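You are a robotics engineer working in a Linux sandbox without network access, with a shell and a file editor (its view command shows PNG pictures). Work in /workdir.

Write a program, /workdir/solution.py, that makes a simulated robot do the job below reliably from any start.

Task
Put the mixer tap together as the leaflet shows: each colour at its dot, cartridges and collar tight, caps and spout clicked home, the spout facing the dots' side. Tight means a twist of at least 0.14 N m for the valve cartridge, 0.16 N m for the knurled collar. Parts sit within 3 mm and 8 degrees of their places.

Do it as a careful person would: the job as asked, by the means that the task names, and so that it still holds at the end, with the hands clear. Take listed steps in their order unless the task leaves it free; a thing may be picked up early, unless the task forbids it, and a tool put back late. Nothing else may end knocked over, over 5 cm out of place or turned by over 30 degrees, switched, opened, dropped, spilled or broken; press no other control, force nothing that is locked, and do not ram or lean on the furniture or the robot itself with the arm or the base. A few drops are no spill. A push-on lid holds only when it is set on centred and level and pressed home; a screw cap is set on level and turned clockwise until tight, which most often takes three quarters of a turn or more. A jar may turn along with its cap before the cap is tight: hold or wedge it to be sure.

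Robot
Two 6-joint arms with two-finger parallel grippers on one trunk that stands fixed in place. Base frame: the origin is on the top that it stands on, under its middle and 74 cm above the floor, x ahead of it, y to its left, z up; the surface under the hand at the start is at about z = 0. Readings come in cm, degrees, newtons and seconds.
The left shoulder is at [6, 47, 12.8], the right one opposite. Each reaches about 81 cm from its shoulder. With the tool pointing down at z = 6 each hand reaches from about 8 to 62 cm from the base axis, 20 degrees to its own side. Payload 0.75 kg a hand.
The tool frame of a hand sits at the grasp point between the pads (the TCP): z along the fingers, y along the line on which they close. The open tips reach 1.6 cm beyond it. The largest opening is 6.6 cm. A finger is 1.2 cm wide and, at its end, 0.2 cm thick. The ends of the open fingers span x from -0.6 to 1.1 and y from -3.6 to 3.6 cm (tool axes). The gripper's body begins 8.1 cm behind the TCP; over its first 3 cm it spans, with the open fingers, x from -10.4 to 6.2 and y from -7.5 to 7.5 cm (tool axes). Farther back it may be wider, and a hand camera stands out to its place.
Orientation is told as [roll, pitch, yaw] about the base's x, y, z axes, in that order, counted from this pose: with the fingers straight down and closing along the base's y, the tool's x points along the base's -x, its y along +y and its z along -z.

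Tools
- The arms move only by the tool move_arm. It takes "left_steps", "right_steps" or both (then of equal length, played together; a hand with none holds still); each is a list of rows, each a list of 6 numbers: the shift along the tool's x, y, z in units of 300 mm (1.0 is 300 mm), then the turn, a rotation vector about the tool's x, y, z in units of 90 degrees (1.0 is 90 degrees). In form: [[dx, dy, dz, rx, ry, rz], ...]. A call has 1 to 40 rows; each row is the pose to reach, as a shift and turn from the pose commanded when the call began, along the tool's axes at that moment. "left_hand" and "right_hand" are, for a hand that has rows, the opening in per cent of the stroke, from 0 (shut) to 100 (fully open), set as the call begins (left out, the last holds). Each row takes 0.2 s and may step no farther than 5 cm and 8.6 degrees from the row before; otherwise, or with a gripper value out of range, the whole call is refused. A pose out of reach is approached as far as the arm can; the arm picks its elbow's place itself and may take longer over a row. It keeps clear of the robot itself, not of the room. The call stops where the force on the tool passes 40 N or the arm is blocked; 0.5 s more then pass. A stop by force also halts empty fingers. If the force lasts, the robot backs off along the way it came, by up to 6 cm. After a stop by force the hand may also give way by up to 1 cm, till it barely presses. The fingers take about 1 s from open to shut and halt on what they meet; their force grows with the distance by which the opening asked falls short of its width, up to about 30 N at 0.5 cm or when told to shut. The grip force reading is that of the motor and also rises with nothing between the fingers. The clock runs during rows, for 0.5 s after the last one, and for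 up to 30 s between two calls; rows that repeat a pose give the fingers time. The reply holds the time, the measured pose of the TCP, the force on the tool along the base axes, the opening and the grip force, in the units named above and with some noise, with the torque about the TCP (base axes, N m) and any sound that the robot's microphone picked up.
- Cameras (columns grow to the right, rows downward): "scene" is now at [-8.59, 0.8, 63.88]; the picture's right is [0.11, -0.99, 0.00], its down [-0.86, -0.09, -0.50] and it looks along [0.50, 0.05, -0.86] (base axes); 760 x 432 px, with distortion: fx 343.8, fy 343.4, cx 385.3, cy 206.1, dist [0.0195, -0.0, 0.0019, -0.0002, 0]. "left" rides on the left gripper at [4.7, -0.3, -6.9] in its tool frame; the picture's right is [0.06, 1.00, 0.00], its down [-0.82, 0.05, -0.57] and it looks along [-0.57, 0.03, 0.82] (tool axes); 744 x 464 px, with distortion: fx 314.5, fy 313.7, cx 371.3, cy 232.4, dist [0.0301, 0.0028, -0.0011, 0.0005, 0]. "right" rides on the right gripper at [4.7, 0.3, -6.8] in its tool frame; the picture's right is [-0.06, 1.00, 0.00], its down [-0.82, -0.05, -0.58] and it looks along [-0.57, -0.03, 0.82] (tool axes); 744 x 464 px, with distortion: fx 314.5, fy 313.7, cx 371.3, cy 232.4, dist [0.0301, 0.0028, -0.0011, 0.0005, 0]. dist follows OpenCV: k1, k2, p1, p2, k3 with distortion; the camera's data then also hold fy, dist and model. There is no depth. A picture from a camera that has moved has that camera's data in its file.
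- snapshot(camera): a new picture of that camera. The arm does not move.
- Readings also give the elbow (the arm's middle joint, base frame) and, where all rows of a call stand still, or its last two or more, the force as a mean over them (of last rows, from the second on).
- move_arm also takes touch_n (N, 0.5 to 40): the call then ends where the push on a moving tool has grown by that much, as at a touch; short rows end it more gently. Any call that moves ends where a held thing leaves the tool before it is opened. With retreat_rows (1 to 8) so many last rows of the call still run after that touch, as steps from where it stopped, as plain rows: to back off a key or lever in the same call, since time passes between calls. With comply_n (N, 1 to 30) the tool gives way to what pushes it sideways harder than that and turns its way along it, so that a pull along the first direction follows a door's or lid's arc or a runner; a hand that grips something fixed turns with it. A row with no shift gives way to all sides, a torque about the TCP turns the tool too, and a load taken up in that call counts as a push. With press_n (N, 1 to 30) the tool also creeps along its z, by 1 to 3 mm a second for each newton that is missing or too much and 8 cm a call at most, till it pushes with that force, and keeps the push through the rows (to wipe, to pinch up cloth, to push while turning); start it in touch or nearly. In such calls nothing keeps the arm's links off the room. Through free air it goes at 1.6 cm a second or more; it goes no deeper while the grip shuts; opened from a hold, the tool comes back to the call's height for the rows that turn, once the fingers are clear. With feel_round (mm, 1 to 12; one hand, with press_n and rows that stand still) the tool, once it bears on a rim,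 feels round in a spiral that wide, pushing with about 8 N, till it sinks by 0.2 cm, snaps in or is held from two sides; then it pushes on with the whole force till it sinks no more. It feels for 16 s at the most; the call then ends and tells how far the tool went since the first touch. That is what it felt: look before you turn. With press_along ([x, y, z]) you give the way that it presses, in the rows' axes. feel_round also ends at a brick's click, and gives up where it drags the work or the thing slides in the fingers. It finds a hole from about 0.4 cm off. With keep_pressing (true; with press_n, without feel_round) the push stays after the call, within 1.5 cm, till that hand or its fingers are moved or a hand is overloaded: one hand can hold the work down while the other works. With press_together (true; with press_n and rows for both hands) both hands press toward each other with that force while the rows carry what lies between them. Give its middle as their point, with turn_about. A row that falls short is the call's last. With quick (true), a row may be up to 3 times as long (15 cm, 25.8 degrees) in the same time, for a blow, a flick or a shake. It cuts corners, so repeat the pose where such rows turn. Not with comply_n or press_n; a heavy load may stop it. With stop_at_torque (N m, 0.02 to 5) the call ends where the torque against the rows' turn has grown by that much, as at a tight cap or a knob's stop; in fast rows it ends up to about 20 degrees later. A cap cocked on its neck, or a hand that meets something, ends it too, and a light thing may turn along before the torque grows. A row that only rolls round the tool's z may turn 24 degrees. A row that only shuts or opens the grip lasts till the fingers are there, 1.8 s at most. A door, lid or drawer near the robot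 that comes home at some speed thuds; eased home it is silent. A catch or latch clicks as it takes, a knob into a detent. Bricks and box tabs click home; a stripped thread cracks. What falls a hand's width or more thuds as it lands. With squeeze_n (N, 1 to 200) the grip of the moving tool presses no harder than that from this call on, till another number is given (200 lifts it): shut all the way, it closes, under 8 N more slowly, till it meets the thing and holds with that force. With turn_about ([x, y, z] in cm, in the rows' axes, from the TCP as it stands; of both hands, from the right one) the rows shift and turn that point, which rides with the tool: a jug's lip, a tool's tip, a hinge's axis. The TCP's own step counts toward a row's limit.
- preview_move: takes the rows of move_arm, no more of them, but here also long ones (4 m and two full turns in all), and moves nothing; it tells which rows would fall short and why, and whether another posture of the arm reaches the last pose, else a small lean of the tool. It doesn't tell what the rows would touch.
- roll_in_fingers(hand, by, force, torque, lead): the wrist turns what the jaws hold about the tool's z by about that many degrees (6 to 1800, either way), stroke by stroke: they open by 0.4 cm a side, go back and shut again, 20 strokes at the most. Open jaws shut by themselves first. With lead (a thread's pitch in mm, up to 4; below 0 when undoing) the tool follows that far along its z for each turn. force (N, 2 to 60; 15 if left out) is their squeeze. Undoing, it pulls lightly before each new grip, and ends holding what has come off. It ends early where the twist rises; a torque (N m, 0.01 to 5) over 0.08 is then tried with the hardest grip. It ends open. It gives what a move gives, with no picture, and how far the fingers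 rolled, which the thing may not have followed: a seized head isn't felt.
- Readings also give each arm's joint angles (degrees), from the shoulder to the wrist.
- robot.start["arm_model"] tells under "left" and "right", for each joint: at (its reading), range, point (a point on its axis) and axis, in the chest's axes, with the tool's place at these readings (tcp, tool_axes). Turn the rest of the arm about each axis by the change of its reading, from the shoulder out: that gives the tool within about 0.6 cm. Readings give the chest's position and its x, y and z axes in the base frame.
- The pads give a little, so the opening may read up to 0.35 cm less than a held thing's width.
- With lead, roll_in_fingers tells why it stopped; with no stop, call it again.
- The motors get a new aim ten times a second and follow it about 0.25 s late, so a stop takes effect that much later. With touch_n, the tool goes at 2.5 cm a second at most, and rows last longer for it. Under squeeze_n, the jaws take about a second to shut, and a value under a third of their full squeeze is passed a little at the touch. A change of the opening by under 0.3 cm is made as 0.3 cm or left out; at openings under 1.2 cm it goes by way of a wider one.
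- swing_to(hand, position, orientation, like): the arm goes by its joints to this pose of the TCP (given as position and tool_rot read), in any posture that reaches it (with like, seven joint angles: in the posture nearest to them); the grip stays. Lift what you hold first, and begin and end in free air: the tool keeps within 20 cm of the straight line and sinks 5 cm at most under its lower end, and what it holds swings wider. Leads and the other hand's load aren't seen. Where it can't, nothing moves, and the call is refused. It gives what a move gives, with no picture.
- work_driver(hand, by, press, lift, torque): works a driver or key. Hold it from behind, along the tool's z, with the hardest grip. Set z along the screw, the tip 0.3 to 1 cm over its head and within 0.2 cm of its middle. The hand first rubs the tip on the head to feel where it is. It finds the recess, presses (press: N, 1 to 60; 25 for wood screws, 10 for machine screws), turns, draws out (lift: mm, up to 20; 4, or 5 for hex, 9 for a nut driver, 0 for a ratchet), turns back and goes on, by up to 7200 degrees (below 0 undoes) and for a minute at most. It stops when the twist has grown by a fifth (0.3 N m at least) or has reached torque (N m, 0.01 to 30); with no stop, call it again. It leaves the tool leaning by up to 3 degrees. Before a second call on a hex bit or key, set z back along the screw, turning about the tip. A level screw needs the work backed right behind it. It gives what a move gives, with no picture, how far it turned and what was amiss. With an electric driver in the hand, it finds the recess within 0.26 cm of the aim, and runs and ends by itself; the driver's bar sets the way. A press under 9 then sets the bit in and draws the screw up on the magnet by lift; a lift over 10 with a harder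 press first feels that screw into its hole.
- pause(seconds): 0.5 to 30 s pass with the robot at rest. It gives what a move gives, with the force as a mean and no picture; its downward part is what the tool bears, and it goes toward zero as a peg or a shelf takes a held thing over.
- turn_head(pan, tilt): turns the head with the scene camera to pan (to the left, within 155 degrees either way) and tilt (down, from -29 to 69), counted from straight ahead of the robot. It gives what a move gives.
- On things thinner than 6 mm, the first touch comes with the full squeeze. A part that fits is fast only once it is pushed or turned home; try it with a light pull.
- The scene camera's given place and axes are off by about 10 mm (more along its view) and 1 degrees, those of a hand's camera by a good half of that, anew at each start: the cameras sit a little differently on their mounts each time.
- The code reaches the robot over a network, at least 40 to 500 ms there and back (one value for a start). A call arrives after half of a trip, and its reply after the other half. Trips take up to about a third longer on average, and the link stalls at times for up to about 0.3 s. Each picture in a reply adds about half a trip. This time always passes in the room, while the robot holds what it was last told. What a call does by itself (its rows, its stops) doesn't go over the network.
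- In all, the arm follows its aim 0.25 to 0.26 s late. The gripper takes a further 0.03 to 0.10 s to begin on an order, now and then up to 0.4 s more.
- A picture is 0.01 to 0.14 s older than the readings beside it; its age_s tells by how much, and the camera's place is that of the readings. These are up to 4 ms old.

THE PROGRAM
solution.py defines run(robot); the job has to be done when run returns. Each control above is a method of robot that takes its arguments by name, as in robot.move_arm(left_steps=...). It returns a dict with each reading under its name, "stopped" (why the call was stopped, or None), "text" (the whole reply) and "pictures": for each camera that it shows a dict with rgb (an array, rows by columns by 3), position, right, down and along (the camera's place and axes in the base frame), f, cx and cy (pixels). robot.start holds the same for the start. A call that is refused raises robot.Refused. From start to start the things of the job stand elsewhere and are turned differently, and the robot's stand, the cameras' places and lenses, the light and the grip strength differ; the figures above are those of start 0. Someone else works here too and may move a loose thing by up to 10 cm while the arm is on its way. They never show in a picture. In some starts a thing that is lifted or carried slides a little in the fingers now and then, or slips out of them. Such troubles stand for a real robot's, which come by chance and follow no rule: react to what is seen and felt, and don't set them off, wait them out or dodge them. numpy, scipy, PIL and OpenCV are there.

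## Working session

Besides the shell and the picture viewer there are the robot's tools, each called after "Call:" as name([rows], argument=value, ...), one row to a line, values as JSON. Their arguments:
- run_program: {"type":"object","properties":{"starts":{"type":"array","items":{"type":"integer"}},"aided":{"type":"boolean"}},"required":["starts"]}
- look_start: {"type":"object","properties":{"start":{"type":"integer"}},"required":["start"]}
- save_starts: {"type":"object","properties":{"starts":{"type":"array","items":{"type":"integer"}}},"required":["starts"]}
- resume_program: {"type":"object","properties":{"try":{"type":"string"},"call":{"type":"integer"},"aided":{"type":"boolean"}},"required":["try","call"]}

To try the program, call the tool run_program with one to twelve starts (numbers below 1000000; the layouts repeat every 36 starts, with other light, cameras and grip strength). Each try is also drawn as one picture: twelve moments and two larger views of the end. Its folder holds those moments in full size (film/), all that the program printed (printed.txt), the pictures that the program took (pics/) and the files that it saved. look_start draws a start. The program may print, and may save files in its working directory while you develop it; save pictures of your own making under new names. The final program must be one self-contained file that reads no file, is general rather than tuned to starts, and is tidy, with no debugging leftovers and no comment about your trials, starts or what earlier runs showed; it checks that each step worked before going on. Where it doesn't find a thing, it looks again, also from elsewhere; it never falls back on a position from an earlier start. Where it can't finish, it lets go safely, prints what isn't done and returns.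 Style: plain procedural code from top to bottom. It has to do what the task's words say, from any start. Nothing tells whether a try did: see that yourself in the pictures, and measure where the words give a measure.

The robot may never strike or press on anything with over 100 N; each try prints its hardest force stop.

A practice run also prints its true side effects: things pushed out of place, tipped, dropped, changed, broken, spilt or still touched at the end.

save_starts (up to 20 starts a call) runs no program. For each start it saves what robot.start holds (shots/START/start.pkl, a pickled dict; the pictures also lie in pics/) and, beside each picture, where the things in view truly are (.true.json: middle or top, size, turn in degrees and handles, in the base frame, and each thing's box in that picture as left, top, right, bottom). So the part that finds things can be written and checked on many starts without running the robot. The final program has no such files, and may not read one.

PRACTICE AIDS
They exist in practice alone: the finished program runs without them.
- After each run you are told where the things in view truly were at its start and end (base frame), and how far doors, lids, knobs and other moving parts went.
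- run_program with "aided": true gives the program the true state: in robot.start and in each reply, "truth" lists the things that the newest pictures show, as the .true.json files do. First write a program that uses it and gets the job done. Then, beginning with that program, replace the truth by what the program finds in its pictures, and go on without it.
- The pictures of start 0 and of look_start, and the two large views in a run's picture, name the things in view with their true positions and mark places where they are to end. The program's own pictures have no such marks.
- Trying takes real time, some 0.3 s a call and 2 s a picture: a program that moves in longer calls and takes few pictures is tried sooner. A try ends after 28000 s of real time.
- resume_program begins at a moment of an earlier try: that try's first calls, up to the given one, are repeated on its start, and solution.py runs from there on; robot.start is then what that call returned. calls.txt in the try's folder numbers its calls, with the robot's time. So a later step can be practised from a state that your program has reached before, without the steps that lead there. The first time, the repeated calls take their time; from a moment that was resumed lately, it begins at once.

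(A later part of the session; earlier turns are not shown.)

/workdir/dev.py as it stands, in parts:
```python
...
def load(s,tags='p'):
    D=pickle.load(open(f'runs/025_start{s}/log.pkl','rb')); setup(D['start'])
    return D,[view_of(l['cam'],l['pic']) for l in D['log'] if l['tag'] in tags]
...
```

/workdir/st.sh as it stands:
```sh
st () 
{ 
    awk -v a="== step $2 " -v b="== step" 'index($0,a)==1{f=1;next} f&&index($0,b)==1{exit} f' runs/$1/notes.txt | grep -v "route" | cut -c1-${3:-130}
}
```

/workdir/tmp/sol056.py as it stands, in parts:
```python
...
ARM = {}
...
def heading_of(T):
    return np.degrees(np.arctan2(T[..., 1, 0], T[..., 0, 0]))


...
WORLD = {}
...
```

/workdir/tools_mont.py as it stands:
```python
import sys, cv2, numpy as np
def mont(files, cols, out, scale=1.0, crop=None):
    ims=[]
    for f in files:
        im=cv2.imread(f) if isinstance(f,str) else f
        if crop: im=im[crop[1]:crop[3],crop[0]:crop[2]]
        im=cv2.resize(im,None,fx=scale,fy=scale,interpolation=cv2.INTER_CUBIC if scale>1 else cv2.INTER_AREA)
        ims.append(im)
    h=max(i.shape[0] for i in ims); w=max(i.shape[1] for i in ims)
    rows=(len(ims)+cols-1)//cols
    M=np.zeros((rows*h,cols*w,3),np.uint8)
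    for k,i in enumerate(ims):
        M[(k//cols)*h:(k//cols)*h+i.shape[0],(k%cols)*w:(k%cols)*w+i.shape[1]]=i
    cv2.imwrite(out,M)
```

Call:
run_program(starts=[125,126,127,128,129,130,131,132,133,134,135,136])

```text
start 125: the program ran to its end; ended at 2433 s after 1215 calls; force stops 0; side effects: none; picture: runs/057_start125/film.png
truly, at the start (base frame, cm): seat seal middle [24.2, 26.1, 0.4], turned 156.0 degrees; base ring middle [12.5, 23.3, 0.4], turned 36.0 degrees; valve shroud middle [20.5, 4.5, 1.7], turned 89.0 degrees; cross handle middle [4.8, 9.8, 0.8], turned -99.0 degrees; seat seal middle [31.9, -26.2, 0.4], turned 125.0 degrees; base ring middle [13.5, 12.9, 0.4], turned 53.0 degrees; valve shroud middle [11.4, -19.1, 1.7], turned -166.0 degrees; cross handle middle [8.7, -10.5, 0.8], turned 175.0 degrees; flow strainer middle [40.5, 15.1, 0.4], turned 167.0 degrees; spout bush middle [13.7, -2.6, 0.7], turned -133.0 degrees; spout seal middle [56.5, 28.7, 0.4], turned 179.0 degrees; valve cartridge middle [37.7, 23.3, 1.4], turned -99.0 degrees; index cap middle [23.1, -9.4, 0.6], turned 64.0 degrees; valve cartridge middle [28.8, 50.4, 1.4], turned -157.0 degrees; index cap middle [18.9, 19.4, 0.6], turned 40.0 degrees; knurled collar middle [32.7, 41.5, 0.9], turned -24.0 degrees
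truly, at the end (base frame, cm): base ring middle [29.5, 15.4, 4.8], turned 36.0 degrees; valve shroud middle [29.6, 15.5, 6.9], turned 71.0 degrees; cross handle middle [29.5, 15.5, 9.4], turned -91.0 degrees; base ring middle [29.5, 0.5, 4.8], turned 153.0 degrees; valve shroud middle [29.5, 0.4, 6.9], turned 89.0 degrees; cross handle middle [29.5, 0.5, 9.4], turned 180.0 degrees; index cap middle [29.5, 15.5, 10.9], turned 110.0 degrees; index cap middle [29.5, 0.5, 10.9], turned 59.0 degrees; knurled collar middle [29.5, 8.0, 7.1], turned -112.0 degrees; tap spout middle [25.4, 8.1, 13.2], turned -92.0 degrees

start 126: the program ran to its end; ended at 2721 s after 1276 calls; force stops 0; side effects: none; picture: runs/057_start126/film.png
truly, at the start (base frame, cm): seat seal middle [27.4, 35.4, 0.4], turned -16.0 degrees; base ring middle [25.1, 23.7, 0.4], turned -28.0 degrees; valve shroud middle [45.2, 13.9, 1.7], turned 92.0 degrees; cross handle middle [37.4, 48.1, 0.8], turned -23.0 degrees; seat seal middle [25.6, -33.1, 0.4], turned 128.0 degrees; base ring middle [8.8, -21.3, 0.4], turned -121.0 degrees; valve shroud middle [23.1, -22.7, 1.7], turned 21.0 degrees; cross handle middle [20.9, -40.7, 0.8], turned 111.0 degrees; flow strainer middle [7.8, 17.2, 0.4], turned 142.0 degrees; spout bush middle [39.5, -30.6, 0.7], turned 2.0 degrees; spout seal middle [39.4, 26.4, 0.4], turned 113.0 degrees; valve cartridge middle [59.9, 25.5, 1.4], turned -43.0 degrees; index cap middle [29.4, -13.7, 0.6], turned 128.0 degrees; valve cartridge middle [50.4, 38.4, 1.4], turned -69.0 degrees; index cap middle [24.7, 5.2, 0.6], turned -118.0 degrees; knurled collar middle [20.7, 33.2, 0.9], turned -177.0 degrees
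truly, at the end (base frame, cm): base ring middle [34.4, 10.6, 4.8], turned -29.0 degrees; valve shroud middle [34.4, 10.6, 6.9], turned 92.0 degrees; cross handle middle [34.4, 10.5, 9.4], turned -90.0 degrees; base ring middle [34.6, -4.4, 4.8], turned -90.0 degrees; valve shroud middle [34.5, -4.4, 6.9], turned 2.0 degrees; cross handle middle [34.5, -4.5, 9.4], turned 180.0 degrees; index cap middle [34.5, 10.5, 10.9], turned -173.0 degrees; index cap middle [34.5, -4.5, 10.9], turned -179.0 degrees; knurled collar middle [34.5, 3.0, 7.1], turned 122.0 degrees; tap spout middle [30.4, 3.1, 13.2], turned -91.0 degrees

start 127: the program ran to its end; ended at 1431 s after 684 calls; force stops 0; side effects: none; picture: runs/057_start127/film.png
truly, at the start (base frame, cm): seat seal middle [47.3, 14.5, 0.4], turned 126.0 degrees; base ring middle [11.7, 11.5, 0.4], turned -43.0 degrees; valve shroud middle [19.5, 10.6, 1.7], turned 170.0 degrees; cross handle middle [13.2, 0.1, 0.8], turned -138.0 degrees; seat seal middle [48.1, 1.5, 0.4], turned 31.0 degrees; base ring middle [22.0, -1.1, 0.4], turned 124.0 degrees; valve shroud middle [44.5, -8.7, 1.7], turned 139.0 degrees; cross handle middle [28.3, -38.3, 0.8], turned -159.0 degrees; flow strainer middle [63.6, 28.4, 0.4], turned -91.0 degrees; spout bush middle [28.7, -24.0, 0.7], turned 90.0 degrees; spout seal middle [46.7, -2.7, 0.4], turned -175.0 degrees; valve cartridge middle [39.7, 23.0, 1.4], turned 55.0 degrees; index cap middle [31.1, -14.1, 0.6], turned 72.0 degrees; valve cartridge middle [40.8, 32.4, 1.4], turned 63.0 degrees; index cap middle [22.5, 19.2, 0.6], turned 39.0 degrees; knurled collar middle [30.2, 40.8, 0.9], turned 55.0 degrees
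truly, at the end (base frame, cm): base ring middle [34.5, 10.5, 4.8], turned -89.0 degrees; valve shroud middle [19.5, 10.6, 1.7], turned 170.0 degrees; cross handle middle [13.2, 0.1, 0.8], turned -138.0 degrees; base ring middle [34.5, -4.5, 4.8], turned 123.0 degrees; valve shroud middle [44.5, -8.7, 1.7], turned 139.0 degrees; cross handle middle [28.3, -38.3, 0.8], turned -159.0 degrees; flow strainer middle [63.6, 28.4, 0.4], turned -91.0 degrees; spout bush middle [28.7, -24.0, 0.7], turned 90.0 degrees; spout seal middle [46.7, -2.7, 0.4], turned -175.0 degrees; valve cartridge middle [34.5, 10.5, 8.1], turned -19.0 degrees; index cap middle [31.1, -14.1, 0.6], turned 72.0 degrees; valve cartridge middle [34.5, -4.5, 8.1], turned -46.0 degrees; index cap middle [22.5, 19.2, 0.6], turned 39.0 degrees; knurled collar middle [30.2, 40.8, 0.9], turned 55.0 degrees; tap spout middle [45.0, -23.5, 7.7], turned 0.0 degrees
Not done: shroud at the red boss; shroud at the blue boss; handle at the red boss; handle at the blue boss; red cap at the red boss; blue cap at the blue boss; strainer at the middle boss; bush at the middle boss; spout seal at the middle boss; collar at the middle boss; spout at the middle boss

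start 128: the program ran to its end; ended at 2301 s after 1287 calls; force stops 0; side effects: none; picture: runs/057_start128/film.png
truly, at the start (base frame, cm): seat seal middle [23.0, 10.0, 0.4], turned -101.0 degrees; base ring middle [33.4, 47.7, 0.4], turned -11.0 degrees; valve shroud middle [47.0, 15.2, 1.7], turned -31.0 degrees; cross handle middle [37.5, 27.4, 0.8], turned 87.0 degrees; seat seal middle [49.3, -8.9, 0.4], turned 173.0 degrees; base ring middle [23.7, -12.6, 0.4], turned -56.0 degrees; valve shroud middle [37.2, -23.8, 1.7], turned 151.0 degrees; cross handle middle [17.8, -4.0, 0.8], turned -162.0 degrees; flow strainer middle [13.3, 22.7, 0.4], turned 85.0 degrees; spout bush middle [49.6, -16.0, 0.7], turned -153.0 degrees; spout seal middle [47.6, 8.7, 0.4], turned 28.0 degrees; valve cartridge middle [48.8, 33.4, 1.4], turned -115.0 degrees; index cap middle [9.2, -18.9, 0.6], turned 125.0 degrees; valve cartridge middle [54.4, 40.4, 1.4], turned 146.0 degrees; index cap middle [21.2, 21.2, 0.6], turned 7.0 degrees; knurled collar middle [33.2, 35.7, 0.9], turned -110.0 degrees
truly, at the end (base frame, cm): base ring middle [34.4, 15.5, 4.8], turned -58.0 degrees; valve shroud middle [34.5, 15.5, 6.9], turned -44.0 degrees; cross handle middle [34.5, 15.5, 9.4], turned 90.0 degrees; base ring middle [34.5, 0.5, 4.8], turned -68.0 degrees; valve shroud middle [34.5, 0.5, 6.9], turned -148.0 degrees; cross handle middle [34.5, 0.5, 9.4], turned 90.0 degrees; index cap middle [34.5, 15.5, 10.9], turned 81.0 degrees; index cap middle [34.5, 0.5, 11.0], turned 22.0 degrees; knurled collar middle [34.5, 8.0, 7.1], turned 161.0 degrees; tap spout middle [30.4, 8.2, 13.2], turned -92.0 degrees

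start 129: the program ran to its end; ended at 368 s after 195 calls; force stops 0; side effects: none; picture: runs/057_start129/film.png
truly, at the start (base frame, cm): seat seal middle [9.4, 18.4, 0.4], turned -100.0 degrees; base ring middle [25.1, 35.7, 0.4], turned 78.0 degrees; valve shroud middle [17.6, 65.7, 1.7], turned -79.0 degrees; cross handle middle [15.5, 26.5, 0.8], turned 149.0 degrees; seat seal middle [19.4, -0.4, 0.4], turned 14.0 degrees; base ring middle [14.4, 11.2, 0.4], turned 29.0 degrees; valve shroud middle [10.5, -3.6, 1.7], turned 92.0 degrees; cross handle middle [43.4, 11.3, 0.8], turned -112.0 degrees; flow strainer middle [24.3, 22.6, 0.4], turned -102.0 degrees; spout bush middle [22.8, -13.5, 0.7], turned -95.0 degrees; spout seal middle [49.2, 34.4, 0.4], turned -154.0 degrees; valve cartridge middle [40.0, 35.1, 1.4], turned -95.0 degrees; index cap middle [28.8, -3.0, 0.6], turned -54.0 degrees; valve cartridge middle [36.1, 43.1, 2.9], turned -70.0 degrees; index cap middle [21.1, 50.6, 0.6], turned 116.0 degrees; knurled collar middle [28.4, 45.4, 0.9], turned 149.0 degrees
truly, at the end (base frame, cm): base ring middle [25.1, 35.7, 0.4], turned 78.0 degrees; valve shroud middle [17.6, 65.7, 1.7], turned -79.0 degrees; cross handle middle [15.5, 26.5, 0.8], turned 149.0 degrees; seat seal middle [34.6, 15.4, 5.3], turned 50.0 degrees; base ring middle [14.4, 11.2, 0.4], turned 29.0 degrees; valve shroud middle [10.5, -3.6, 1.7], turned 92.0 degrees; cross handle middle [43.4, 11.3, 0.8], turned -112.0 degrees; flow strainer middle [24.3, 22.6, 0.4], turned -102.0 degrees; spout bush middle [22.8, -13.5, 0.7], turned -95.0 degrees; spout seal middle [49.2, 34.4, 0.4], turned -154.0 degrees; valve cartridge middle [40.0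, 35.1, 1.4], turned -95.0 degrees; index cap middle [28.8, -3.0, 0.6], turned -54.0 degrees; valve cartridge middle [36.1, 43.1, 2.9], turned -70.0 degrees; index cap middle [21.1, 50.6, 0.6], turned 116.0 degrees; knurled collar middle [28.4, 45.4, 0.9], turned 149.0 degrees; tap spout middle [45.0, -3.5, 7.7], turned 0.0 degrees
Not done: seat seal at the blue boss; red cartridge at the red boss; blue cartridge at the blue boss; base ring at the red boss; base ring at the blue boss; shroud at the red boss; shroud at the blue boss; handle at the red boss; handle at the blue boss; red cap at the red boss; blue cap at the blue boss; strainer at the middle boss; bush at the middle boss; spout seal at the middle boss; collar at the middle boss; spout at the middle boss

start 130: the program ran to its end; ended at 2198 s after 1263 calls; force stops 0; side effects: none; picture: runs/057_start130/film.png
truly, at the start (base frame, cm): seat seal middle [20.4, -0.6, 0.4], turned 33.0 degrees; base ring middle [17.5, 30.5, 0.4], turned -70.0 degrees; valve shroud middle [16.8, 14.8, 1.7], turned 87.0 degrees; cross handle middle [7.1, 8.8, 0.8], turned -3.0 degrees; seat seal middle [37.2, 20.5, 0.4], turned -94.0 degrees; base ring middle [55.6, -9.7, 0.4], turned 113.0 degrees; valve shroud middle [16.1, -10.4, 1.7], turned -85.0 degrees; cross handle middle [15.4, -18.3, 0.8], turned -68.0 degrees; flow strainer middle [14.3, 1.9, 0.4], turned 21.0 degrees; spout bush middle [32.4, -24.3, 0.7], turned -116.0 degrees; spout seal middle [24.7, 53.1, 0.4], turned 98.0 degrees; valve cartridge middle [36.0, 29.4, 1.4], turned -145.0 degrees; index cap middle [26.6, -17.4, 0.6], turned -4.0 degrees; valve cartridge middle [35.7, 40.3, 1.4], turned 105.0 degrees; index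 cap middle [7.8, 31.3, 0.6], turned 33.0 degrees; knurled collar middle [25.3, 25.6, 0.9], turned 69.0 degrees
truly, at the end (base frame, cm): base ring middle [29.5, 15.5, 4.8], turned -57.0 degrees; valve shroud middle [29.5, 15.5, 6.9], turned 83.0 degrees; cross handle middle [29.5, 15.5, 9.4], turned 0.0 degrees; base ring middle [29.5, 0.6, 4.8], turned -92.0 degrees; valve shroud middle [29.5, 0.4, 6.9], turned -178.0 degrees; cross handle middle [29.5, 0.5, 9.4], turned -90.0 degrees; index cap middle [29.5, 15.5, 10.9], turned 8.0 degrees; index cap middle [29.5, 0.5, 10.9], turned 32.0 degrees; knurled collar middle [29.5, 8.0, 7.1], turned 129.0 degrees; tap spout middle [25.4, 8.0, 13.2], turned -90.0 degrees; mixer tap leaflet middle [56.7, 17.3, 13.3], turned -91.0 degrees

start 131: the program ran to its end; ended at 2534 s after 1306 calls; force stops 0; side effects: none; picture: runs/057_start131/film.png
truly, at the start (base frame, cm): seat seal middle [26.3, 26.1, 0.4], turned 137.0 degrees; base ring middle [18.9, 20.7, 0.4], turned 70.0 degrees; valve shroud middle [28.6, 35.4, 1.7], turned 152.0 degrees; cross handle middle [5.1, 15.9, 0.8], turned 85.0 degrees; seat seal middle [9.9, -13.4, 0.4], turned 66.0 degrees; base ring middle [34.1, -9.2, 0.4], turned -15.0 degrees; valve shroud middle [18.1, -24.7, 1.7], turned 55.0 degrees; cross handle middle [26.2, -43.4, 0.8], turned -83.0 degrees; flow strainer middle [22.8, 43.6, 0.4], turned 169.0 degrees; spout bush middle [13.4, -2.6, 0.7], turned -58.0 degrees; spout seal middle [41.8, 30.6, 0.4], turned -113.0 degrees; valve cartridge middle [35.3, 10.2, 1.4], turned 46.0 degrees; index cap middle [18.8, -14.3, 0.6], turned 11.0 degrees; valve cartridge middle [33.6, 44.2, 1.4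], turned 84.0 degrees; index cap middle [15.6, 3.6, 0.6], turned -128.0 degrees; knurled collar middle [16.6, 34.1, 0.9], turned -122.0 degrees
truly, at the end (base frame, cm): base ring middle [24.6, 10.6, 4.8], turned 117.0 degrees; valve shroud middle [24.5, 10.6, 6.9], turned 140.0 degrees; cross handle middle [24.5, 10.5, 9.4], turned 0.0 degrees; base ring middle [24.5, -4.4, 4.8], turned -13.0 degrees; valve shroud middle [24.5, -4.5, 6.9], turned 35.0 degrees; cross handle middle [24.5, -4.5, 9.4], turned -89.0 degrees; index cap middle [24.5, 10.5, 10.9], turned 69.0 degrees; index cap middle [24.5, -4.5, 11.0], turned -37.0 degrees; knurled collar middle [24.5, 3.0, 7.1], turned 152.0 degrees; tap spout middle [20.4, 3.1, 13.2], turned -91.0 degrees

start 132: the program ran to its end; ended at 2257 s after 1266 calls; force stops 0; side effects: none; picture: runs/057_start132/film.png
truly, at the start (base frame, cm): seat seal middle [45.7, 2.0, 0.4], turned 80.0 degrees; base ring middle [60.4, 32.8, 0.4], turned -89.0 degrees; valve shroud middle [46.2, 9.9, 1.7], turned 32.0 degrees; cross handle middle [28.5, 43.1, 0.8], turned -43.0 degrees; seat seal middle [44.5, -2.3, 0.4], turned 129.0 degrees; base ring middle [25.7, -20.4, 0.4], turned -53.0 degrees; valve shroud middle [25.6, -12.0, 1.7], turned 11.0 degrees; cross handle middle [46.3, -35.3, 0.8], turned 79.0 degrees; flow strainer middle [18.7, -12.1, 0.4], turned -48.0 degrees; spout bush middle [20.3, -29.3, 0.7], turned -59.0 degrees; spout seal middle [11.9, 3.9, 0.4], turned 103.0 degrees; valve cartridge middle [48.9, 21.6, 1.4], turned -178.0 degrees; index cap middle [44.5, -10.1, 0.6], turned 89.0 degrees; valve cartridge middle [54.9, 40.3, 1.4], turned 147.0 degrees; index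 cap middle [34.1, 34.3, 0.6], turned 25.0 degrees; knurled collar middle [38.3, 40.9, 0.9], turned 95.0 degrees
truly, at the end (base frame, cm): base ring middle [34.5, 10.5, 4.8], turned 166.0 degrees; valve shroud middle [34.6, 10.5, 6.9], turned 32.0 degrees; cross handle middle [34.5, 10.5, 9.4], turned -90.0 degrees; base ring middle [34.5, -4.5, 4.8], turned -54.0 degrees; valve shroud middle [34.5, -4.5, 6.9], turned 0.0 degrees; cross handle middle [34.5, -4.4, 9.4], turned 180.0 degrees; index cap middle [34.5, 10.5, 10.9], turned -180.0 degrees; index cap middle [34.5, -4.5, 10.9], turned -81.0 degrees; knurled collar middle [34.5, 3.0, 7.1], turned 6.0 degrees; tap spout middle [30.4, 3.0, 13.2], turned -90.0 degrees

start 133: the program ran to its end; ended at 2350 s after 1313 calls; force stops 0; side effects: none; picture: runs/057_start133/film.png
truly, at the start (base frame, cm): seat seal middle [13.4, 22.4, 0.4], turned 83.0 degrees; base ring middle [9.1, 0.8, 0.4], turned 44.0 degrees; valve shroud middle [50.7, 26.1, 1.7], turned -12.0 degrees; cross handle middle [10.3, 11.6, 0.8], turned 1.0 degrees; seat seal middle [10.6, -12.4, 0.4], turned 108.0 degrees; base ring middle [22.8, -38.7, 0.4], turned -149.0 degrees; valve shroud middle [34.4, -25.3, 1.7], turned 12.0 degrees; cross handle middle [17.6, -6.3, 0.8], turned 103.0 degrees; flow strainer middle [31.0, 17.1, 0.4], turned -108.0 degrees; spout bush middle [10.3, -19.1, 0.7], turned 167.0 degrees; spout seal middle [2.9, 24.7, 0.4], turned -75.0 degrees; valve cartridge middle [50.5, 18.2, 1.4], turned -57.0 degrees; index cap middle [23.5, -29.0, 0.6], turned 71.0 degrees; valve cartridge middle [44.1, 30.1, 1.4], turned -120.0 degrees; index cap middle [22.6, 12.6, 0.6],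 turned 37.0 degrees; knurled collar middle [21.1, 32.6, 0.9], turned 66.0 degrees
truly, at the end (base frame, cm): base ring middle [29.5, 5.4, 4.8], turned -30.0 degrees; valve shroud middle [29.5, 5.5, 6.9], turned -11.0 degrees; cross handle middle [29.5, 5.5, 9.4], turned 0.0 degrees; base ring middle [29.6, -9.5, 4.8], turned -128.0 degrees; valve shroud middle [29.5, -9.5, 6.9], turned -92.0 degrees; cross handle middle [29.6, -9.5, 9.4], turned 90.0 degrees; spout seal middle [29.5, -2.0, 7.0], turned -130.0 degrees; index cap middle [29.5, 5.5, 10.9], turned 101.0 degrees; index cap middle [29.5, -9.5, 10.9], turned 50.0 degrees; knurled collar middle [29.5, -2.0, 7.1], turned -128.0 degrees; tap spout middle [25.4, -2.0, 13.2], turned -89.0 degrees; mixer tap leaflet middle [55.2, -11.3, 13.3], turned -85.0 degrees

start 134: the program ran to its end; ended at 2331 s after 1229 calls; force stops 0; side effects: none; picture: runs/057_start134/film.png
truly, at the start (base frame, cm): seat seal middle [23.7, 50.9, 0.4], turned -31.0 degrees; base ring middle [23.5, 40.9, 0.4], turned 91.0 degrees; valve shroud middle [45.9, 35.5, 1.7], turned -97.0 degrees; cross handle middle [40.5, 11.6, 0.8], turned 122.0 degrees; seat seal middle [20.4, 7.4, 0.4], turned 101.0 degrees; base ring middle [20.7, -21.1, 0.4], turned -170.0 degrees; valve shroud middle [7.0, -31.1, 1.7], turned 68.0 degrees; cross handle middle [15.6, -6.1, 0.8], turned 140.0 degrees; flow strainer middle [42.5, 23.7, 0.4], turned 152.0 degrees; spout bush middle [29.0, -15.0, 0.7], turned -172.0 degrees; spout seal middle [51.1, 42.9, 0.4], turned 60.0 degrees; valve cartridge middle [35.9, 33.3, 1.4], turned -109.0 degrees; index cap middle [14.7, 1.1, 0.6], turned 102.0 degrees;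 valve cartridge middle [41.2, 43.8, 1.4], turned -42.0 degrees; index cap middle [29.6, 29.3, 0.6], turned 124.0 degrees; knurled collar middle [30.3, 36.4, 0.9], turned 114.0 degrees
truly, at the end (base frame, cm): base ring middle [29.5, 15.6, 4.8], turned 60.0 degrees; valve shroud middle [29.5, 15.6, 6.9], turned -152.0 degrees; cross handle middle [29.5, 15.6, 9.4], turned 88.0 degrees; base ring middle [29.6, 0.6, 4.8], turned 179.0 degrees; valve shroud middle [29.5, 0.6, 6.9], turned 83.0 degrees; cross handle middle [29.5, 0.5, 9.4], turned -1.0 degrees; index cap middle [29.5, 15.5, 10.9], turned -168.0 degrees; index cap middle [29.5, 0.5, 10.9], turned 122.0 degrees; knurled collar middle [29.5, 8.0, 7.1], turned 40.0 degrees; tap spout middle [25.4, 8.1, 13.2], turned -91.0 degrees

start 135: the program ran to its end; ended at 2805 s after 1348 calls; force stops 0; side effects: none; picture: runs/057_start135/film.png
truly, at the start (base frame, cm): seat seal middle [38.7, 0.5, 0.4], turned -16.0 degrees; base ring middle [39.1, 41.1, 0.4], turned -158.0 degrees; valve shroud middle [54.4, 35.3, 1.7], turned 93.0 degrees; cross handle middle [51.1, 23.0, 0.8], turned 88.0 degrees; seat seal middle [45.4, -35.7, 0.4], turned -26.0 degrees; base ring middle [20.7, -27.6, 0.4], turned 32.0 degrees; valve shroud middle [14.1, 3.5, 1.7], turned 29.0 degrees; cross handle middle [3.5, -21.2, 0.8], turned -153.0 degrees; flow strainer middle [5.3, -11.9, 0.4], turned 175.0 degrees; spout bush middle [37.0, -6.3, 0.7], turned 179.0 degrees; spout seal middle [13.9, 22.2, 0.4], turned 151.0 degrees; valve cartridge middle [31.4, 16.7, 2.9], turned -62.0 degrees; index cap middle [14.4, -20.6, 0.6], turned 86.0 degrees; valve cartridge middle [32.1, 32.2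, 2.9], turned -89.0 degrees; index cap middle [7.0, 7.1, 0.6], turned -146.0 degrees; knurled collar middle [23.0, 25.4, 0.9], turned -35.0 degrees
truly, at the end (base frame, cm): base ring middle [29.5, 5.5, 4.8], turned 174.0 degrees; valve shroud middle [29.6, 5.6, 6.9], turned 144.0 degrees; cross handle middle [29.5, 5.6, 9.4], turned 0.0 degrees; base ring middle [29.5, -9.4, 4.8], turned 17.0 degrees; valve shroud middle [29.5, -9.5, 6.9], turned -66.0 degrees; cross handle middle [29.5, -9.5, 9.4], turned 163.0 degrees; spout seal middle [29.5, -2.0, 7.0], turned -149.0 degrees; index cap middle [29.5, 5.5, 10.9], turned 59.0 degrees; index cap middle [29.5, -9.5, 10.9], turned -101.0 degrees; knurled collar middle [29.5, -2.0, 7.1], turned -91.0 degrees; tap spout middle [25.4, -2.1, 13.2], turned -88.0 degrees

start 136: the program ran to its end; ended at 1615 s after 876 calls; force stops 0; side effects: none; picture: runs/057_start136/film.png
truly, at the start (base frame, cm): seat seal middle [6.3, -5.9, 0.4], turned 73.0 degrees; base ring middle [23.9, 48.6, 0.4], turned -94.0 degrees; valve shroud middle [10.2, 0.4, 1.7], turned 64.0 degrees; cross handle middle [21.3, 37.5, 0.8], turned 24.0 degrees; seat seal middle [47.5, -20.3, 0.4], turned -175.0 degrees; base ring middle [27.6, -17.6, 0.4], turned -49.0 degrees; valve shroud middle [18.2, 5.9, 1.7], turned -32.0 degrees; cross handle middle [39.8, -6.7, 0.8], turned -126.0 degrees; flow strainer middle [15.5, 22.3, 0.4], turned 152.0 degrees; spout bush middle [29.0, -39.2, 0.7], turned 49.0 degrees; spout seal middle [31.2, 44.1, 0.4], turned 103.0 degrees; valve cartridge middle [39.5, 7.6, 1.4], turned -29.0 degrees; index cap middle [17.9, -2.4, 0.6], turned 52.0 degrees; valve cartridge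 middle [35.7, 31.5, 1.4], turned -108.0 degrees; index cap middle [0.2, 13.4, 0.6], turned 56.0 degrees; knurled collar middle [29.4, 33.5, 0.9], turned 78.0 degrees
truly, at the end (base frame, cm): base ring middle [29.5, 15.5, 4.8], turned -143.0 degrees; valve shroud middle [29.5, 0.5, 6.9], turned 120.0 degrees; cross handle middle [29.5, 15.5, 9.4], turned 0.0 degrees; base ring middle [29.6, 0.5, 4.8], turned -61.0 degrees; valve shroud middle [29.5, 15.4, 6.9], turned -77.0 degrees; cross handle middle [29.5, 0.4, 9.4], turned -179.0 degrees; flow strainer middle [15.5, 22.3, 0.4], turned 152.0 degrees; spout bush middle [29.0, -39.2, 0.7], turned 49.0 degrees; spout seal middle [31.2, 44.1, 0.4], turned 103.0 degrees; index cap middle [29.5, 15.5, 10.9], turned 143.0 degrees; valve cartridge middle [29.5, 0.5, 8.1], turned -74.0 degrees; index cap middle [-3.2, 11.9, 0.6], turned 83.0 degrees; knurled collar middle [29.4, 33.5, 0.9], turned 78.0 degrees; tap spout middle [40.0, -18.5, 7.7], turned -1.0 degrees
Not done: blue cap at the blue boss; strainer at the middle boss; bush at the middle boss; spout seal at the middle boss; collar at the middle boss; spout at the middle boss
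```

```bash
cd /workdir; cp solution.py tmp/sol057.py; rm -rf tmp/src057; cp -r src tmp/src057; python3 an.py 057 | cut -c1-240; . ./st.sh; echo; head -8 runs/057_start127/notes.txt | cut -c1-200; st 057_start127 6 200; echo; st 057_start129 0; st 057_start129 1
```

```text
057_start125  17 calls 1212 cpu 147 | 0:seeal FAILED1,found again1 | 2:redge relay2 | 3:bldge relay2 | 
057_start126  17 calls 1273 cpu 133 | 2:redge relay2 | 3:bldge FAILED1,turned1200 | 9:hadle FAILED1 | 
057_start127  99 calls 681 cpu 108 | 1:seeal found again1,relay2 | 2:redge FAILED1 | 3:bldge relay2 | Not done: shroud at the red boss; shroud at the blue boss; handle at the red boss; handle at the blue boss; red cap at the red boss; blue 
057_start128  17 calls 1284 cpu 164 | 1:seeal FAILED2 | 2:redge relay2 | 5:baing FAILED1,found again1 | 
057_start129  99 calls 192 cpu 73 | 1:seeal STOP1 | e blue boss; shroud at the red boss; shroud at the blue boss; handle at the red boss; handle at the blue boss; red cap at the red boss; blue cap at the blue boss; strainer at the middle bo
057_start130  17 calls 1260 cpu 148 | 2:redge relay2 | 
057_start131  17 calls 1303 cpu 199 | 2:redge relay2 | 3:bldge relay2,shift[0.4 0.  0. ] | 16:spout STOP2 | 
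057_start132  17 calls 1263 cpu 140 | 1:seeal STOP1,found again1 | 9:hadle pecks1 | 
057_start133  17 calls 1310 cpu 176 | 2:redge FAILED1,found again1,relay3 | 3:bldge relay2 | 15:colar turned1275 | 
057_start134  17 calls 1226 cpu 151 | 3:bldge relay2 | 7:shoud pecks1 | 13:buush FAILED1,found again1 | 
057_start135  17 calls 1345 cpu 219 | 16:spout pecks1 | 
057_start136  99 calls 873 cpu 124 | 2:redge relay2 | 9:hadle FAILED1 | 11:blcap FAILED4,STOP1,relay4,NOSNAP | Not done: blue cap at the blue boss; strainer at the middle boss; bush at the middle boss; spout seal at the middle boss; collar 

survey 17 [('seat seal', '1.11'), ('strainer', '1.10'), ('handle', '1.04'), ('seat seal', '0.98')] 0.567874249007754 0.3289151050696012
  route left 3 lack 0.0 gap 2.0 [21.97  8.6   8.6 ]
seat left red [ 0.04 -0.07  0.  ] 0.70
  felt -0.07 0.6 [ 3.4 -2.   6.1]
  route left 3 lack 0.0 gap 2.0 [9.58 9.6  9.6 ]
seat left middle [ 0.03 -0.08  0.  ] 0.70
  felt -0.03 0.6 [-1.2  3.2  1.1]
  route left 3 lack 0.0 gap 2.0 [10.67 22.   22.  ]

seat seal red left [ 9.28 18.34] cost 4.6 head 15 pitch 20 w 1.8 ('relay', array([22.8, 13.6,  0. ]))
  locate [ 0.12 -0.02  0.  ] 0.80
  locate [-0.02 -0.06  0.  ] 0.76
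  at [-0.06 -0.04  0.07]
  shut 1.69
  in hand [0. 0. 0.] 0.90 w 1.73 
seat seal red left [22.8 13.6] cost 0.0 head -60 pitch 0 w 1.8 
  locate [-0.02  0.08  0.  ] 0.77
  locate [ 0.02 -0.04  0.  ] 0.76
  at [0.11 0.03 0.04]
  shut 1.73
  in hand [0. 0. 0.] 0.88 w 1.73 
  down 5.98 [0. 0.] [ 0.01  0.03 -0.06] [0.04 0.01 0.01] [-0.7  0.1  1.5] 0.01
  last 
  placed 
  tamp [0.02 0.01 0.16] [-0.4  0.2  0.6] 0.04 0.17 0.17 0.16
  in place 0.40 caught 0.43 [0.   0.   1.29] 
seat seal blue left [19.4 -0.4] cost 0.6 head -0 pitch 10 w 1.8 
  locate [0.01 0.02 0.  ] 0.79
  locate [ 0.02 -0.06  0.  ] 0.80
  at [-0.04 -0.09  0.04]
  shut 1.62
  in hand [0. 0. 0.] 1.05 w 1.62 
  DROPPED seat seal [34.39 15.56  5.76] 0.0 163
STOP left ["left joints allow a turn about the tool's z of: [170.0, -170.0]", 'stopped in row 4 (left hand): the held thing left t
  placed 
  tamp [ 0.17 -0.18  0.95] [-0.3 -1.1  2.8] 0.04 0.95
  tamp [ 0.13 -0.26  0.87] [-2.1  1.5  0.1] 0.04 0.87
  tamp [ 0.36 -0.08  0.87] [ 2.8 -1.6  3.2] 0.04 0.87
```

```bash
cd /workdir; . ./st.sh; st 057_start136 11 330; echo; st 057_start135 9; st 057_start135 11
```

```text
blue cap blue left [ 0.44 13.28] cost 7.6 head -165 pitch -45 w 1.8 ('relay', array([ 32.4, -20. ,   0. ]))
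  locate [0.36 0.1  0.  ] 0.63
  locate [0.12 0.   0.  ] 0.42
  at [ 0.01  0.09 -0.02]
  shut 0.0
  FAILED [ 0.76 13.25  0.61] 
blue cap blue left [ 0.92 13.38] cost 11.9 head -180 pitch -45 w 1.8 ('relay', array([ 32.4, -20. ,   0. ]))
  locate [-0.76 -0.26  0.  ] 0.56
  locate [ 0.08 -0.02  0.  ] 0.43
  at [-0.05 -0.08  0.02]
  shut 0.0
  FAILED [ 0.01 13.16  0.61] 
blue cap blue left [ 0.23 13.1 ] cost 14.5 head -150 pitch -50 w 1.8 ('relay', array([ 27.6, -22.4,   0. ]))
  locate [-0.99  0.18  0.  ] 0.39
  locate [0.08 0.1  0.  ] 0.35
  at [-0.02 -0.04 -0.13]
  shut 0.0
  FAILED [-0.82 13.39  0.71] 
blue cap blue left [-0.67 13.38] cost 16.4 head -175 pitch -50 w 1.8 ('relay', array([ 30. , -22.4,   0. ]))
  locate [-1.63 -1.48  0.  ] 0.34
  locate [-0.01 -0.02  0.  ] 0.31
STOP left ["left hand out of reach, approached as far as the arm can: row 1 (row 1: the arm would meet the robot's body; short by 0.6 cm and 1.0 degrees)", "left joints allow a turn about the tool's z of: [40.0, -310.0]"]
  FAILED [-2.   11.85  0.96] 

handle blue right [  3.5  -21.24] cost 9.3 head -149 pitch -45 w 5.5 ('relay', array([ 49.2, -34.4,   0. ]))
  locate [-0.18  0.03  0.  ] 0.51
  locate [-0.06 -0.02  0.  ] 0.52
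  at [ 0.04 -0.12 -0.1 ]
  shut 5.6
  in hand [0. 0. 0.] 1.24 w 5.6 
handle blue right [ 49.2 -34.4] cost 0.5 head -45 pitch 10 w 2.2 
  locate [ 0.03 -0.14  0.  ] 0.59
  locate [-0.08  0.02  0.  ] 0.57
  at [ 0.05 -0.02  0.09]
  shut 2.23
  in hand [0. 0. 0.] 1.11 w 2.08 
  down 10.45 [0. 0.] [ 0.01  0.   -0.06] [-0.09 -0.08  0.06] [ 0.4  1.6 -0.1] -0.21 -0.18 0.06
  down [0.03 0.01 1.17] [ 1.5  0.7 13.1] 1.17
  last 
  placed 
  in place 0.34 caught 0.38 [0.12 0.   0.65] 
blue cap blue left [6.92 7.12] cost 6.3 head 15 pitch 35 w 1.8 ('relay', array([39.6, -0.8,  0. ]))
  locate [0.05 0.03 0.  ] 0.78
  locate [0.02 0.02 0.  ] 0.78
  at [-0.04  0.   -0.04]
  shut 1.65
  in hand [0. 0. 0.] 0.77 w 1.65 
blue cap blue right [39.6 -0.8] cost 0.1 head 60 pitch 0 w 1.8 
  locate [-0.05 -0.02  0.  ] 0.78
  locate [0. 0. 0.] 0.76
  at [ 0.02 -0.01  0.06]
  shut 1.68
  in hand [0. 0. 0.] 0.81 w 1.68 
  down 10.50 [0. 0.] [0.03 0.02 0.03] [-0.01  0.02  0.02] [-0.5 -0.1 -1.5] 0.02
  last 
  placed 
  press 0.5 [ 0.09  0.14 -0.09] [1.7 4.8 6.8] [-0.21  0.08  0.  ]
  press 0.9 [ 0.09  0.15 -0.09] [ 2.3  3.1 10. ] [-0.29  0.16 -0.03]
  press 1.3 [ 0.09  0.14 -0.1 ] [ 2.   3.2 13. ] [-0.25  0.13 -0.01]
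  press 1.7 [ 0.08  0.11 -0.12] [ 1.5  2.4 15.4] [-0.21  0.19  0.01]
   ['heard: snap'] call 978
  press 2.1 [ 0.09  0.09 -0.16] [ 0.6  3.  19.3] [-0.26  0.2   0.  ]
  placed 
```

```bash
cd /workdir; cat > t43.py <<'E'
from lg import *
S=pickle.load(open('runs/057_start127/state6.pkl','rb')); ARM.update(S['arm']); WORLD.update(S['world'])
for t in WORLD['things']: print(t['name'],t['pose'][:3,3].round(1),t['pose'][2,2].round(2),'%.2f'%t['score'],t.get('fitted'),t.get('lost'))
print(WORLD['tap'][:3,3],WORLD['rack'][:3,3],heading_of(WORLD['rack']),WORLD['bosses'],list(WORLD['seats']))
E
python3 t43.py; tail -30 runs/057_start127/notes.txt | cut -c1-160
```

```text
red cartridge [34.  10.8  5.1] 1.0 1.36 True False
blue cartridge [34.2 -4.1  5.1] 1.0 1.34 True False
spout [ 44.8 -18.4   0. ] 1.0 1.28 None None
base ring [34.  10.8  4.3] 1.0 1.21 True False
shroud [44.2 -8.2  0. ] 1.0 1.19 None None
spout seal [46.3 -2.1  0. ] 1.0 1.16 None None
blue cap [21.9 19.4  0. ] 1.0 1.16 None None
red cap [ 30.8 -13.7   0. ] 1.0 1.16 None None
base ring [34.2 -4.1  4.3] 1.0 1.15 True False
collar [29.5 41.   0. ] 1.0 1.14 None None
shroud [ 5.7 60.8  2. ] 0.0 1.13 None None
handle [12.9  0.2  0. ] 1.0 1.13 None None
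bush [ 28.5 -23.7   0. ] 1.0 1.11 None None
seat seal [34.  10.8  4.3] 1.0 1.11 True False
strainer [62.8 29.   0. ] 1.0 1.10 None None
handle [ 28.2 -38.    0. ] 1.0 1.04 None None
seat seal [34.2 -4.1  4.3] 1.0 0.98 True False
[34.02  3.4   0.  ] [44.21 29.86  0.  ] 0.7600000000000008 {'red': 7.5, 'blue': -7.5, 'middle': 0} [('left', 'red'), ('left', 'middle'), ('right', 'blue')]
  route left 3 lack 0.0 gap 2.0 [12.   12.55 12.55]
  in hand [0. 0. 0.] 0.84 w 4.39 
  down 10.45 [0. 0.] [ 0.02 -0.04 -0.11] [ 0.   -0.07 -0.04] [-1.3  0.1 -0.5] -0.04
  down 7.05 [0. 0.] [ 0.   -0.02  0.05] [-0.04  0.05 -0.06] [-1.5  1.3 -0.9] -0.06
  down 5.85 [0. 0.] [-0.03 -0.04  0.03] [-0.01  0.07 -0.02] [ 1.3 -1.6 -0.6] -0.02
  down [-0.    0.07 -0.04] [ 0.4 -0.1 -1.3] -0.04
  last 
  placed 
  in place 0.41 caught 0.40 [-0.08  0.2   0.8 ] 
== step 5 calls 634 cpu 102
base ring blue right [21.62 -0.76] cost 0.2 head 45 pitch 0 w 4.6 
  route left 3 lack 0.0 gap 2.0 [12.68 22.   22.  ]
  route right 3 lack 0.0 gap 2.0 [22.04  5.27  5.27]
  locate [-0.03 -0.13  0.  ] 0.81
  locate [0. 0. 0.] 0.66
  at [-0.13 -0.01 -0.04]
  shut 4.44
  route right 3 lack 0.0 gap 2.0 [15.   15.   12.67]
  in hand [0. 0. 0.] 0.74 w 4.44 
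  down 10.45 [0. 0.] [0.02 0.03 0.3 ] [ 0.04 -0.01  0.15] [-1.2 -1.2 -1.2] -0.12 0.3 0.15
  down 7.05 [0. 0.] [-0.06 -0.02  0.05] [-0.   -0.    0.07] [ 1.1  2.  -0.6] 0.07
  down 5.85 [0. 0.] [-0.02 -0.01 -0.08] [-0.02  0.06  0.03] [ 1.1  2.6 -0.2] -0.15 0.03
  down [-0.01  0.08  0.09] [ 0.8  1.  -1.8] 0.09
  last 
  placed 
  in place 0.61 caught 0.50 [0.08 0.12 0.84] 
== step 6 calls 681 cpu 104
== step 99 calls 681 cpu 108
  route left 3 lack 0.0 gap 2.0 [22.07 22.   22.  ]
  route right 3 lack 0.0 gap 2.0 [12.84 22.   22.  ]
```

View /workdir/runs/057_start127/film.png

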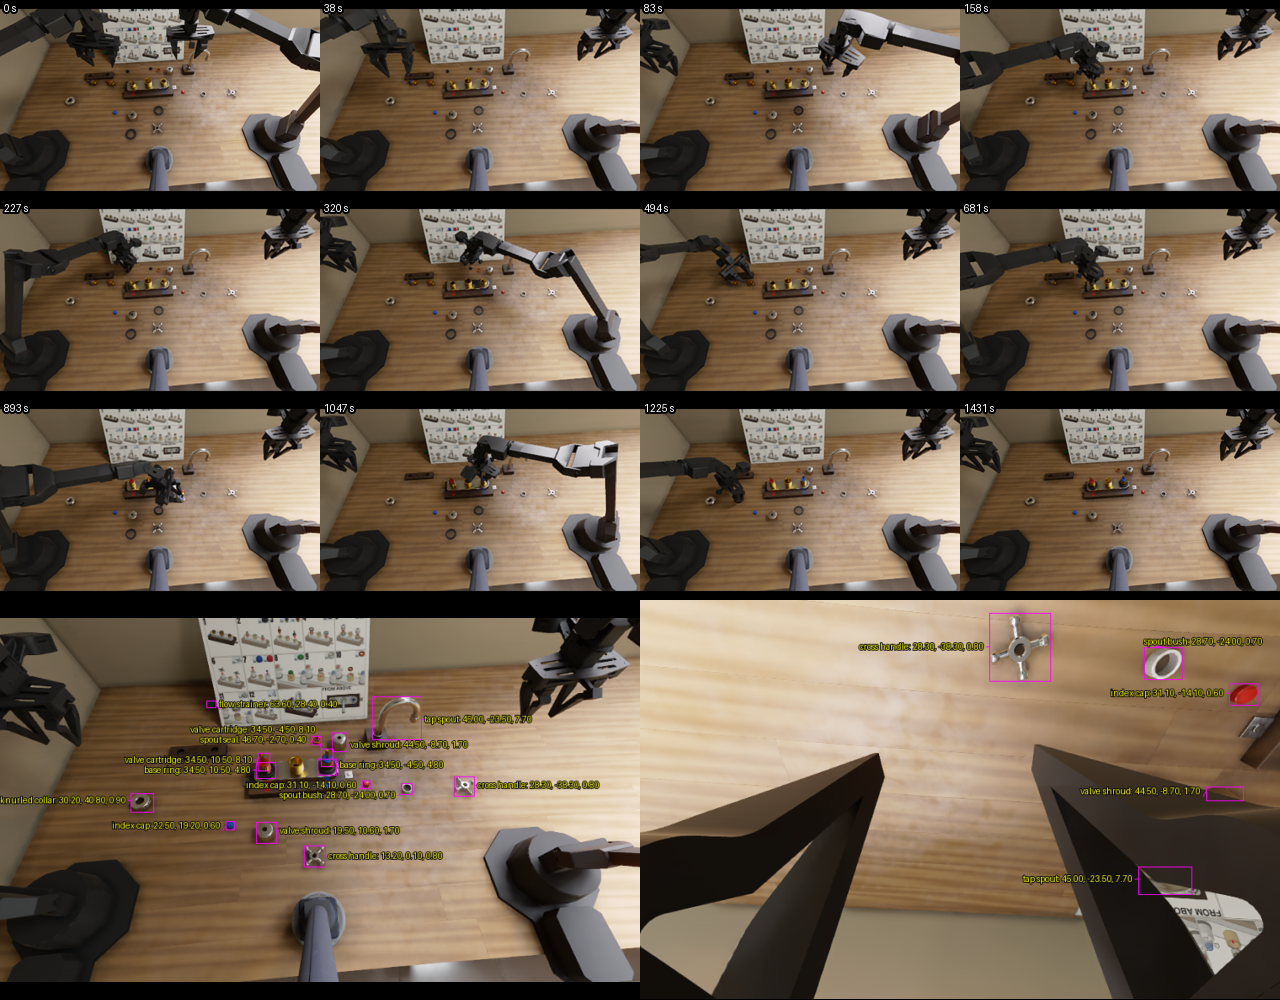

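```bash
cd /workdir; cat exp/dbg.py | head -80; cat dev.py | head -50; ls runs/057_start127/pics | head -8; ls runs/057_start127/pics | wc -l
```

```text
import pickle, time, os  # DEBUG
np.set_printoptions(precision=2, suppress=True, linewidth=220)
DEBUG = {'calls': 0, 'truth': [], 'shots': 0}
def note(*a):
    with open('notes.txt', 'a') as f: print(*a, file=f)
def log(tag, view, **more):
    with open('log.pkl', 'ab') as f:
        pickle.dump(dict(tag=tag, view=dict({k: x for k, x in view.items() if k not in ('edges', 'colours', 'clear')}, rgb=cv2.imencode('.jpg', view['rgb'], [1, 97, cv2.IMWRITE_JPEG_SAMPLING_FACTOR, cv2.IMWRITE_JPEG_SAMPLING_FACTOR_444])[1]),
                         tips=tips(view['hand'], view['q']), truth=DEBUG['truth'], calls=DEBUG['calls'], **more), f)
def describe(T):
    return 'head %.0f pitch %.0f' % (np.degrees(np.arctan2(-T[0, 1], T[1, 1])), np.degrees(np.arctan2(T[2, 0], -T[2, 2])))
def truth_of(robot, hand, thing, fresh=True):
    if not DEBUG['aided']: return ''
    if fresh and DEBUG.get('fresh'): look(robot, hand)
    elif fresh: return ''
    key = thing['name'].split()[-1]; c = tips(hand)[:2, 3]
    T = [t for t in DEBUG['truth'] if t['name'].split()[-1] == key and ('seat' in t['name']) == ('seat' in thing['name'])]
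    if not T: return 'unseen'
    t = min(T, key=lambda t: length(np.array(t['centre'][:2]) - c))
    return '%s tilt %s yaw %s' % (t['centre'], t['tilt'], t['yaw'])
def spy(robot, hand, tag, thing=None):
    load = thing or ARM[hand]['load']
    if not DEBUG['aided'] or not load or load['name'] != 'spout': return
    robot.snapshot(camera='scene'); P = load['pose'] if thing else tips(hand) @ load['held']
    note('   spy', tag, 'mid', carry(P, np.array([[4.1, 0, 7.85]]))[0], 'foot %.2f yaw %.0f' % (P[2, 3], heading_of(P) + 90), 'true', [(t['centre'], t['yaw'], t['tilt'], t['foot_top_z']) for t in DEBUG['truth'] if t['name'] == 'tap spout'][:1], ARM[hand]['force'], ARM[hand]['width'])
def checkpoint(robot, step):
    with open('state%d.pkl' % step, 'wb') as f:
        pickle.dump(dict(arm={h: {k: x for k, x in ARM[h].items() if k != 'finger misfit'} for h in ARM}, world=WORLD, calls=DEBUG['calls']), f)
    pickle.dump(DEBUG.get('moves'), open('moves.pkl', 'wb'))
    note('== step', step, 'calls', DEBUG['calls'], 'cpu %.0f' % time.process_time())
class Spy:
    def __init__(s, robot): s.r, s.start, s.Refused = robot, robot.start, robot.Refused
    def __getattr__(s, n):
        def call(**k):
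            r = getattr(s.r, n)(**k); DEBUG['calls'] += 1
            if n == 'snapshot': DEBUG['truth'] = r.get('truth', [])
            h = [l for l in r['text'].splitlines() if l.startswith('heard')]
            if h: note('  ', h, 'call', DEBUG['calls'])
            return r
        return call
plain_run = run
def run(robot):
    DEBUG['aided'] = 'truth' in robot.start
    plain_run(Spy(robot))
INJECT = 0
def inject(seat, load):
    rng = np.random.default_rng()
    if load['name'].split()[-1] in ('shroud', 'handle', 'cap') and rng.random() < INJECT:
        d = 0.25 * turn(2, rng.random() * 360)[:, 0]; note('  INJECT', d); return shifted(seat, d)
    return seat
import pickle,sys,time,glob
for f in sorted(glob.glob('/workdir/src/[a-y]_*.py')): exec(compile(open(f).read(),f,'exec'))
from tools_mont import mont
np.set_printoptions(precision=2,suppress=True,linewidth=220)
DEBUG={}
def setup(start):
    for h in SIDE:
        T=read_tool(h,start); M=np.linalg.inv(T)@stated_pose(start['pictures'][h])
        ARM[h]={'base':np.eye(4),'offset':np.zeros(6),'tips':frame(p=[.38,0,1.6]),'stated mount':M,'mount':M,'width':6.6}
def load(s,tags='p'):
    D=pickle.load(open(f'runs/025_start{s}/log.pkl','rb')); setup(D['start'])
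    return D,[view_of(l['cam'],l['pic']) for l in D['log'] if l['tag'] in tags]
NAMES=['seat seal','base ring','shroud','handle']*2+['strainer','bush','spout seal','red cartridge','red cap','blue cartridge','blue cap','collar']
def true_pose(n,t):
    c=np.array(t['centre'])
    if 'cart' in n and t['tilt']>45: return frame(turn(2,t['yaw'])@turn(1,90),np.r_[c[:2],1.35]-2.9*turn(2,t['yaw'])[:,0])
    return frame(turn(2,t['yaw']),[c[0],c[1],0])
def draw(view,shape,pose,others=(),size=None,zoom=200,col=(0,255,0),txt=''):
    e,sk,_=outline(moved(shape,pose),view['T'][:3,3],.15,others); px=project(view,e[:,0]); c=(px.min(0)+px.max(0))/2; h=size or np.ptp(px,axis=0).max()*.62+3; k=zoom/2/h
    im=cv2.warpAffine(view['rgb'][:,:,::-1],np.array([[k,0,zoom/2-k*c[0]],[0,k,zoom/2-k*c[1]]]),(zoom,zoom),flags=cv2.INTER_CUBIC)
    for p in (px-c)*k+zoom/2: cv2.circle(im,(int(p[0]*16),int(p[1]*16)),10,col,-1,cv2.LINE_AA,4)
    cv2.putText(im,txt,(2,12),0,.4,(0,255,255)); return im
def seeing(views,p,n=6):
    V=[v for v in views if sample(prepare(v)['clear'],project(v,p+np.array([[1.5,0,0],[-1.5,0,0],[0,1.5,0],[0,-1.5,0]]))).all()]
    return sorted(V,key=lambda v:length(v['T'][:3,3]-p)**2/(v['T'][2,3]-p[2]))[:n]
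XY=[[1,0,0,0,0,0],[0,1,0,0,0,0]]
def note(*a): print(*a)
def load31(s):
    D=pickle.load(open(f'runs/031_start{s}/survey.pkl','rb')); ARM.clear(); ARM.update(D['arm'])
    for v in D['views']: v['rgb']=cv2.imdecode(v['rgb'],1); v['hand']=v['camera']
    return D['views'],D['truth']
S31=[1,2,3,4,5,6,7,8,9,15]
def pack(V): return [dict({k:x for k,x in v.items() if k not in('edges','colours','clear')},rgb=cv2.imencode('.png',v['rgb'])[1]) for v in V]
def unpack(V): return [dict(v,rgb=cv2.imdecode(v['rgb'],1)) for v in V]
def loadk(s,tag='k'):
    D=pickle.load(open(f'tmp/{tag}{s}.pkl','rb')); ARM.clear(); ARM.update(D['arm']); D['views']=unpack(D['views']); return D

def armstate(): return {h:{k:x for k,x in ARM[h].items() if k!='finger misfit'} for h in ARM}
def refingers(V):
    for h in SIDE:
        keep=dict(ARM[h]); sight_fingers(h,[v for v in V if v['hand']==h and v['width']>6.4][:13]); keep['finger misfit']=ARM[h]['finger misfit']; ARM[h]=keep
import json,os
def picture(f):
    j=json.load(open(f+'.json')); j['rgb']=cv2.imread(f+'.png')[:,:,::-1]; return j
def load_survey(run):
    d=sorted(glob.glob(f'runs/{run}*'))[0]; S=pickle.load(open(d+'/state0.pkl','rb')); ARM.clear(); WORLD.clear()
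    for h in SIDE:
        M=S['arm'][h]['stated mount']; ARM[h]={'base':np.eye(4),'offset':np.zeros(6),'tips':frame(p=[.38,0,1.6]),'stated mount':M,'mount':M,'width':6.6,'load':None}
    fs=sorted((f[:-4] for f in os.listdir(d+'/pics') if f.endswith('png') and not f.startswith('000')),key=lambda f:int(f.split('_')[0]))[:26]
    class R:
000_left.json
000_left.png
000_right.json
000_right.png
000_scene.json
000_scene.png
008_left.json
008_left.png
218
```

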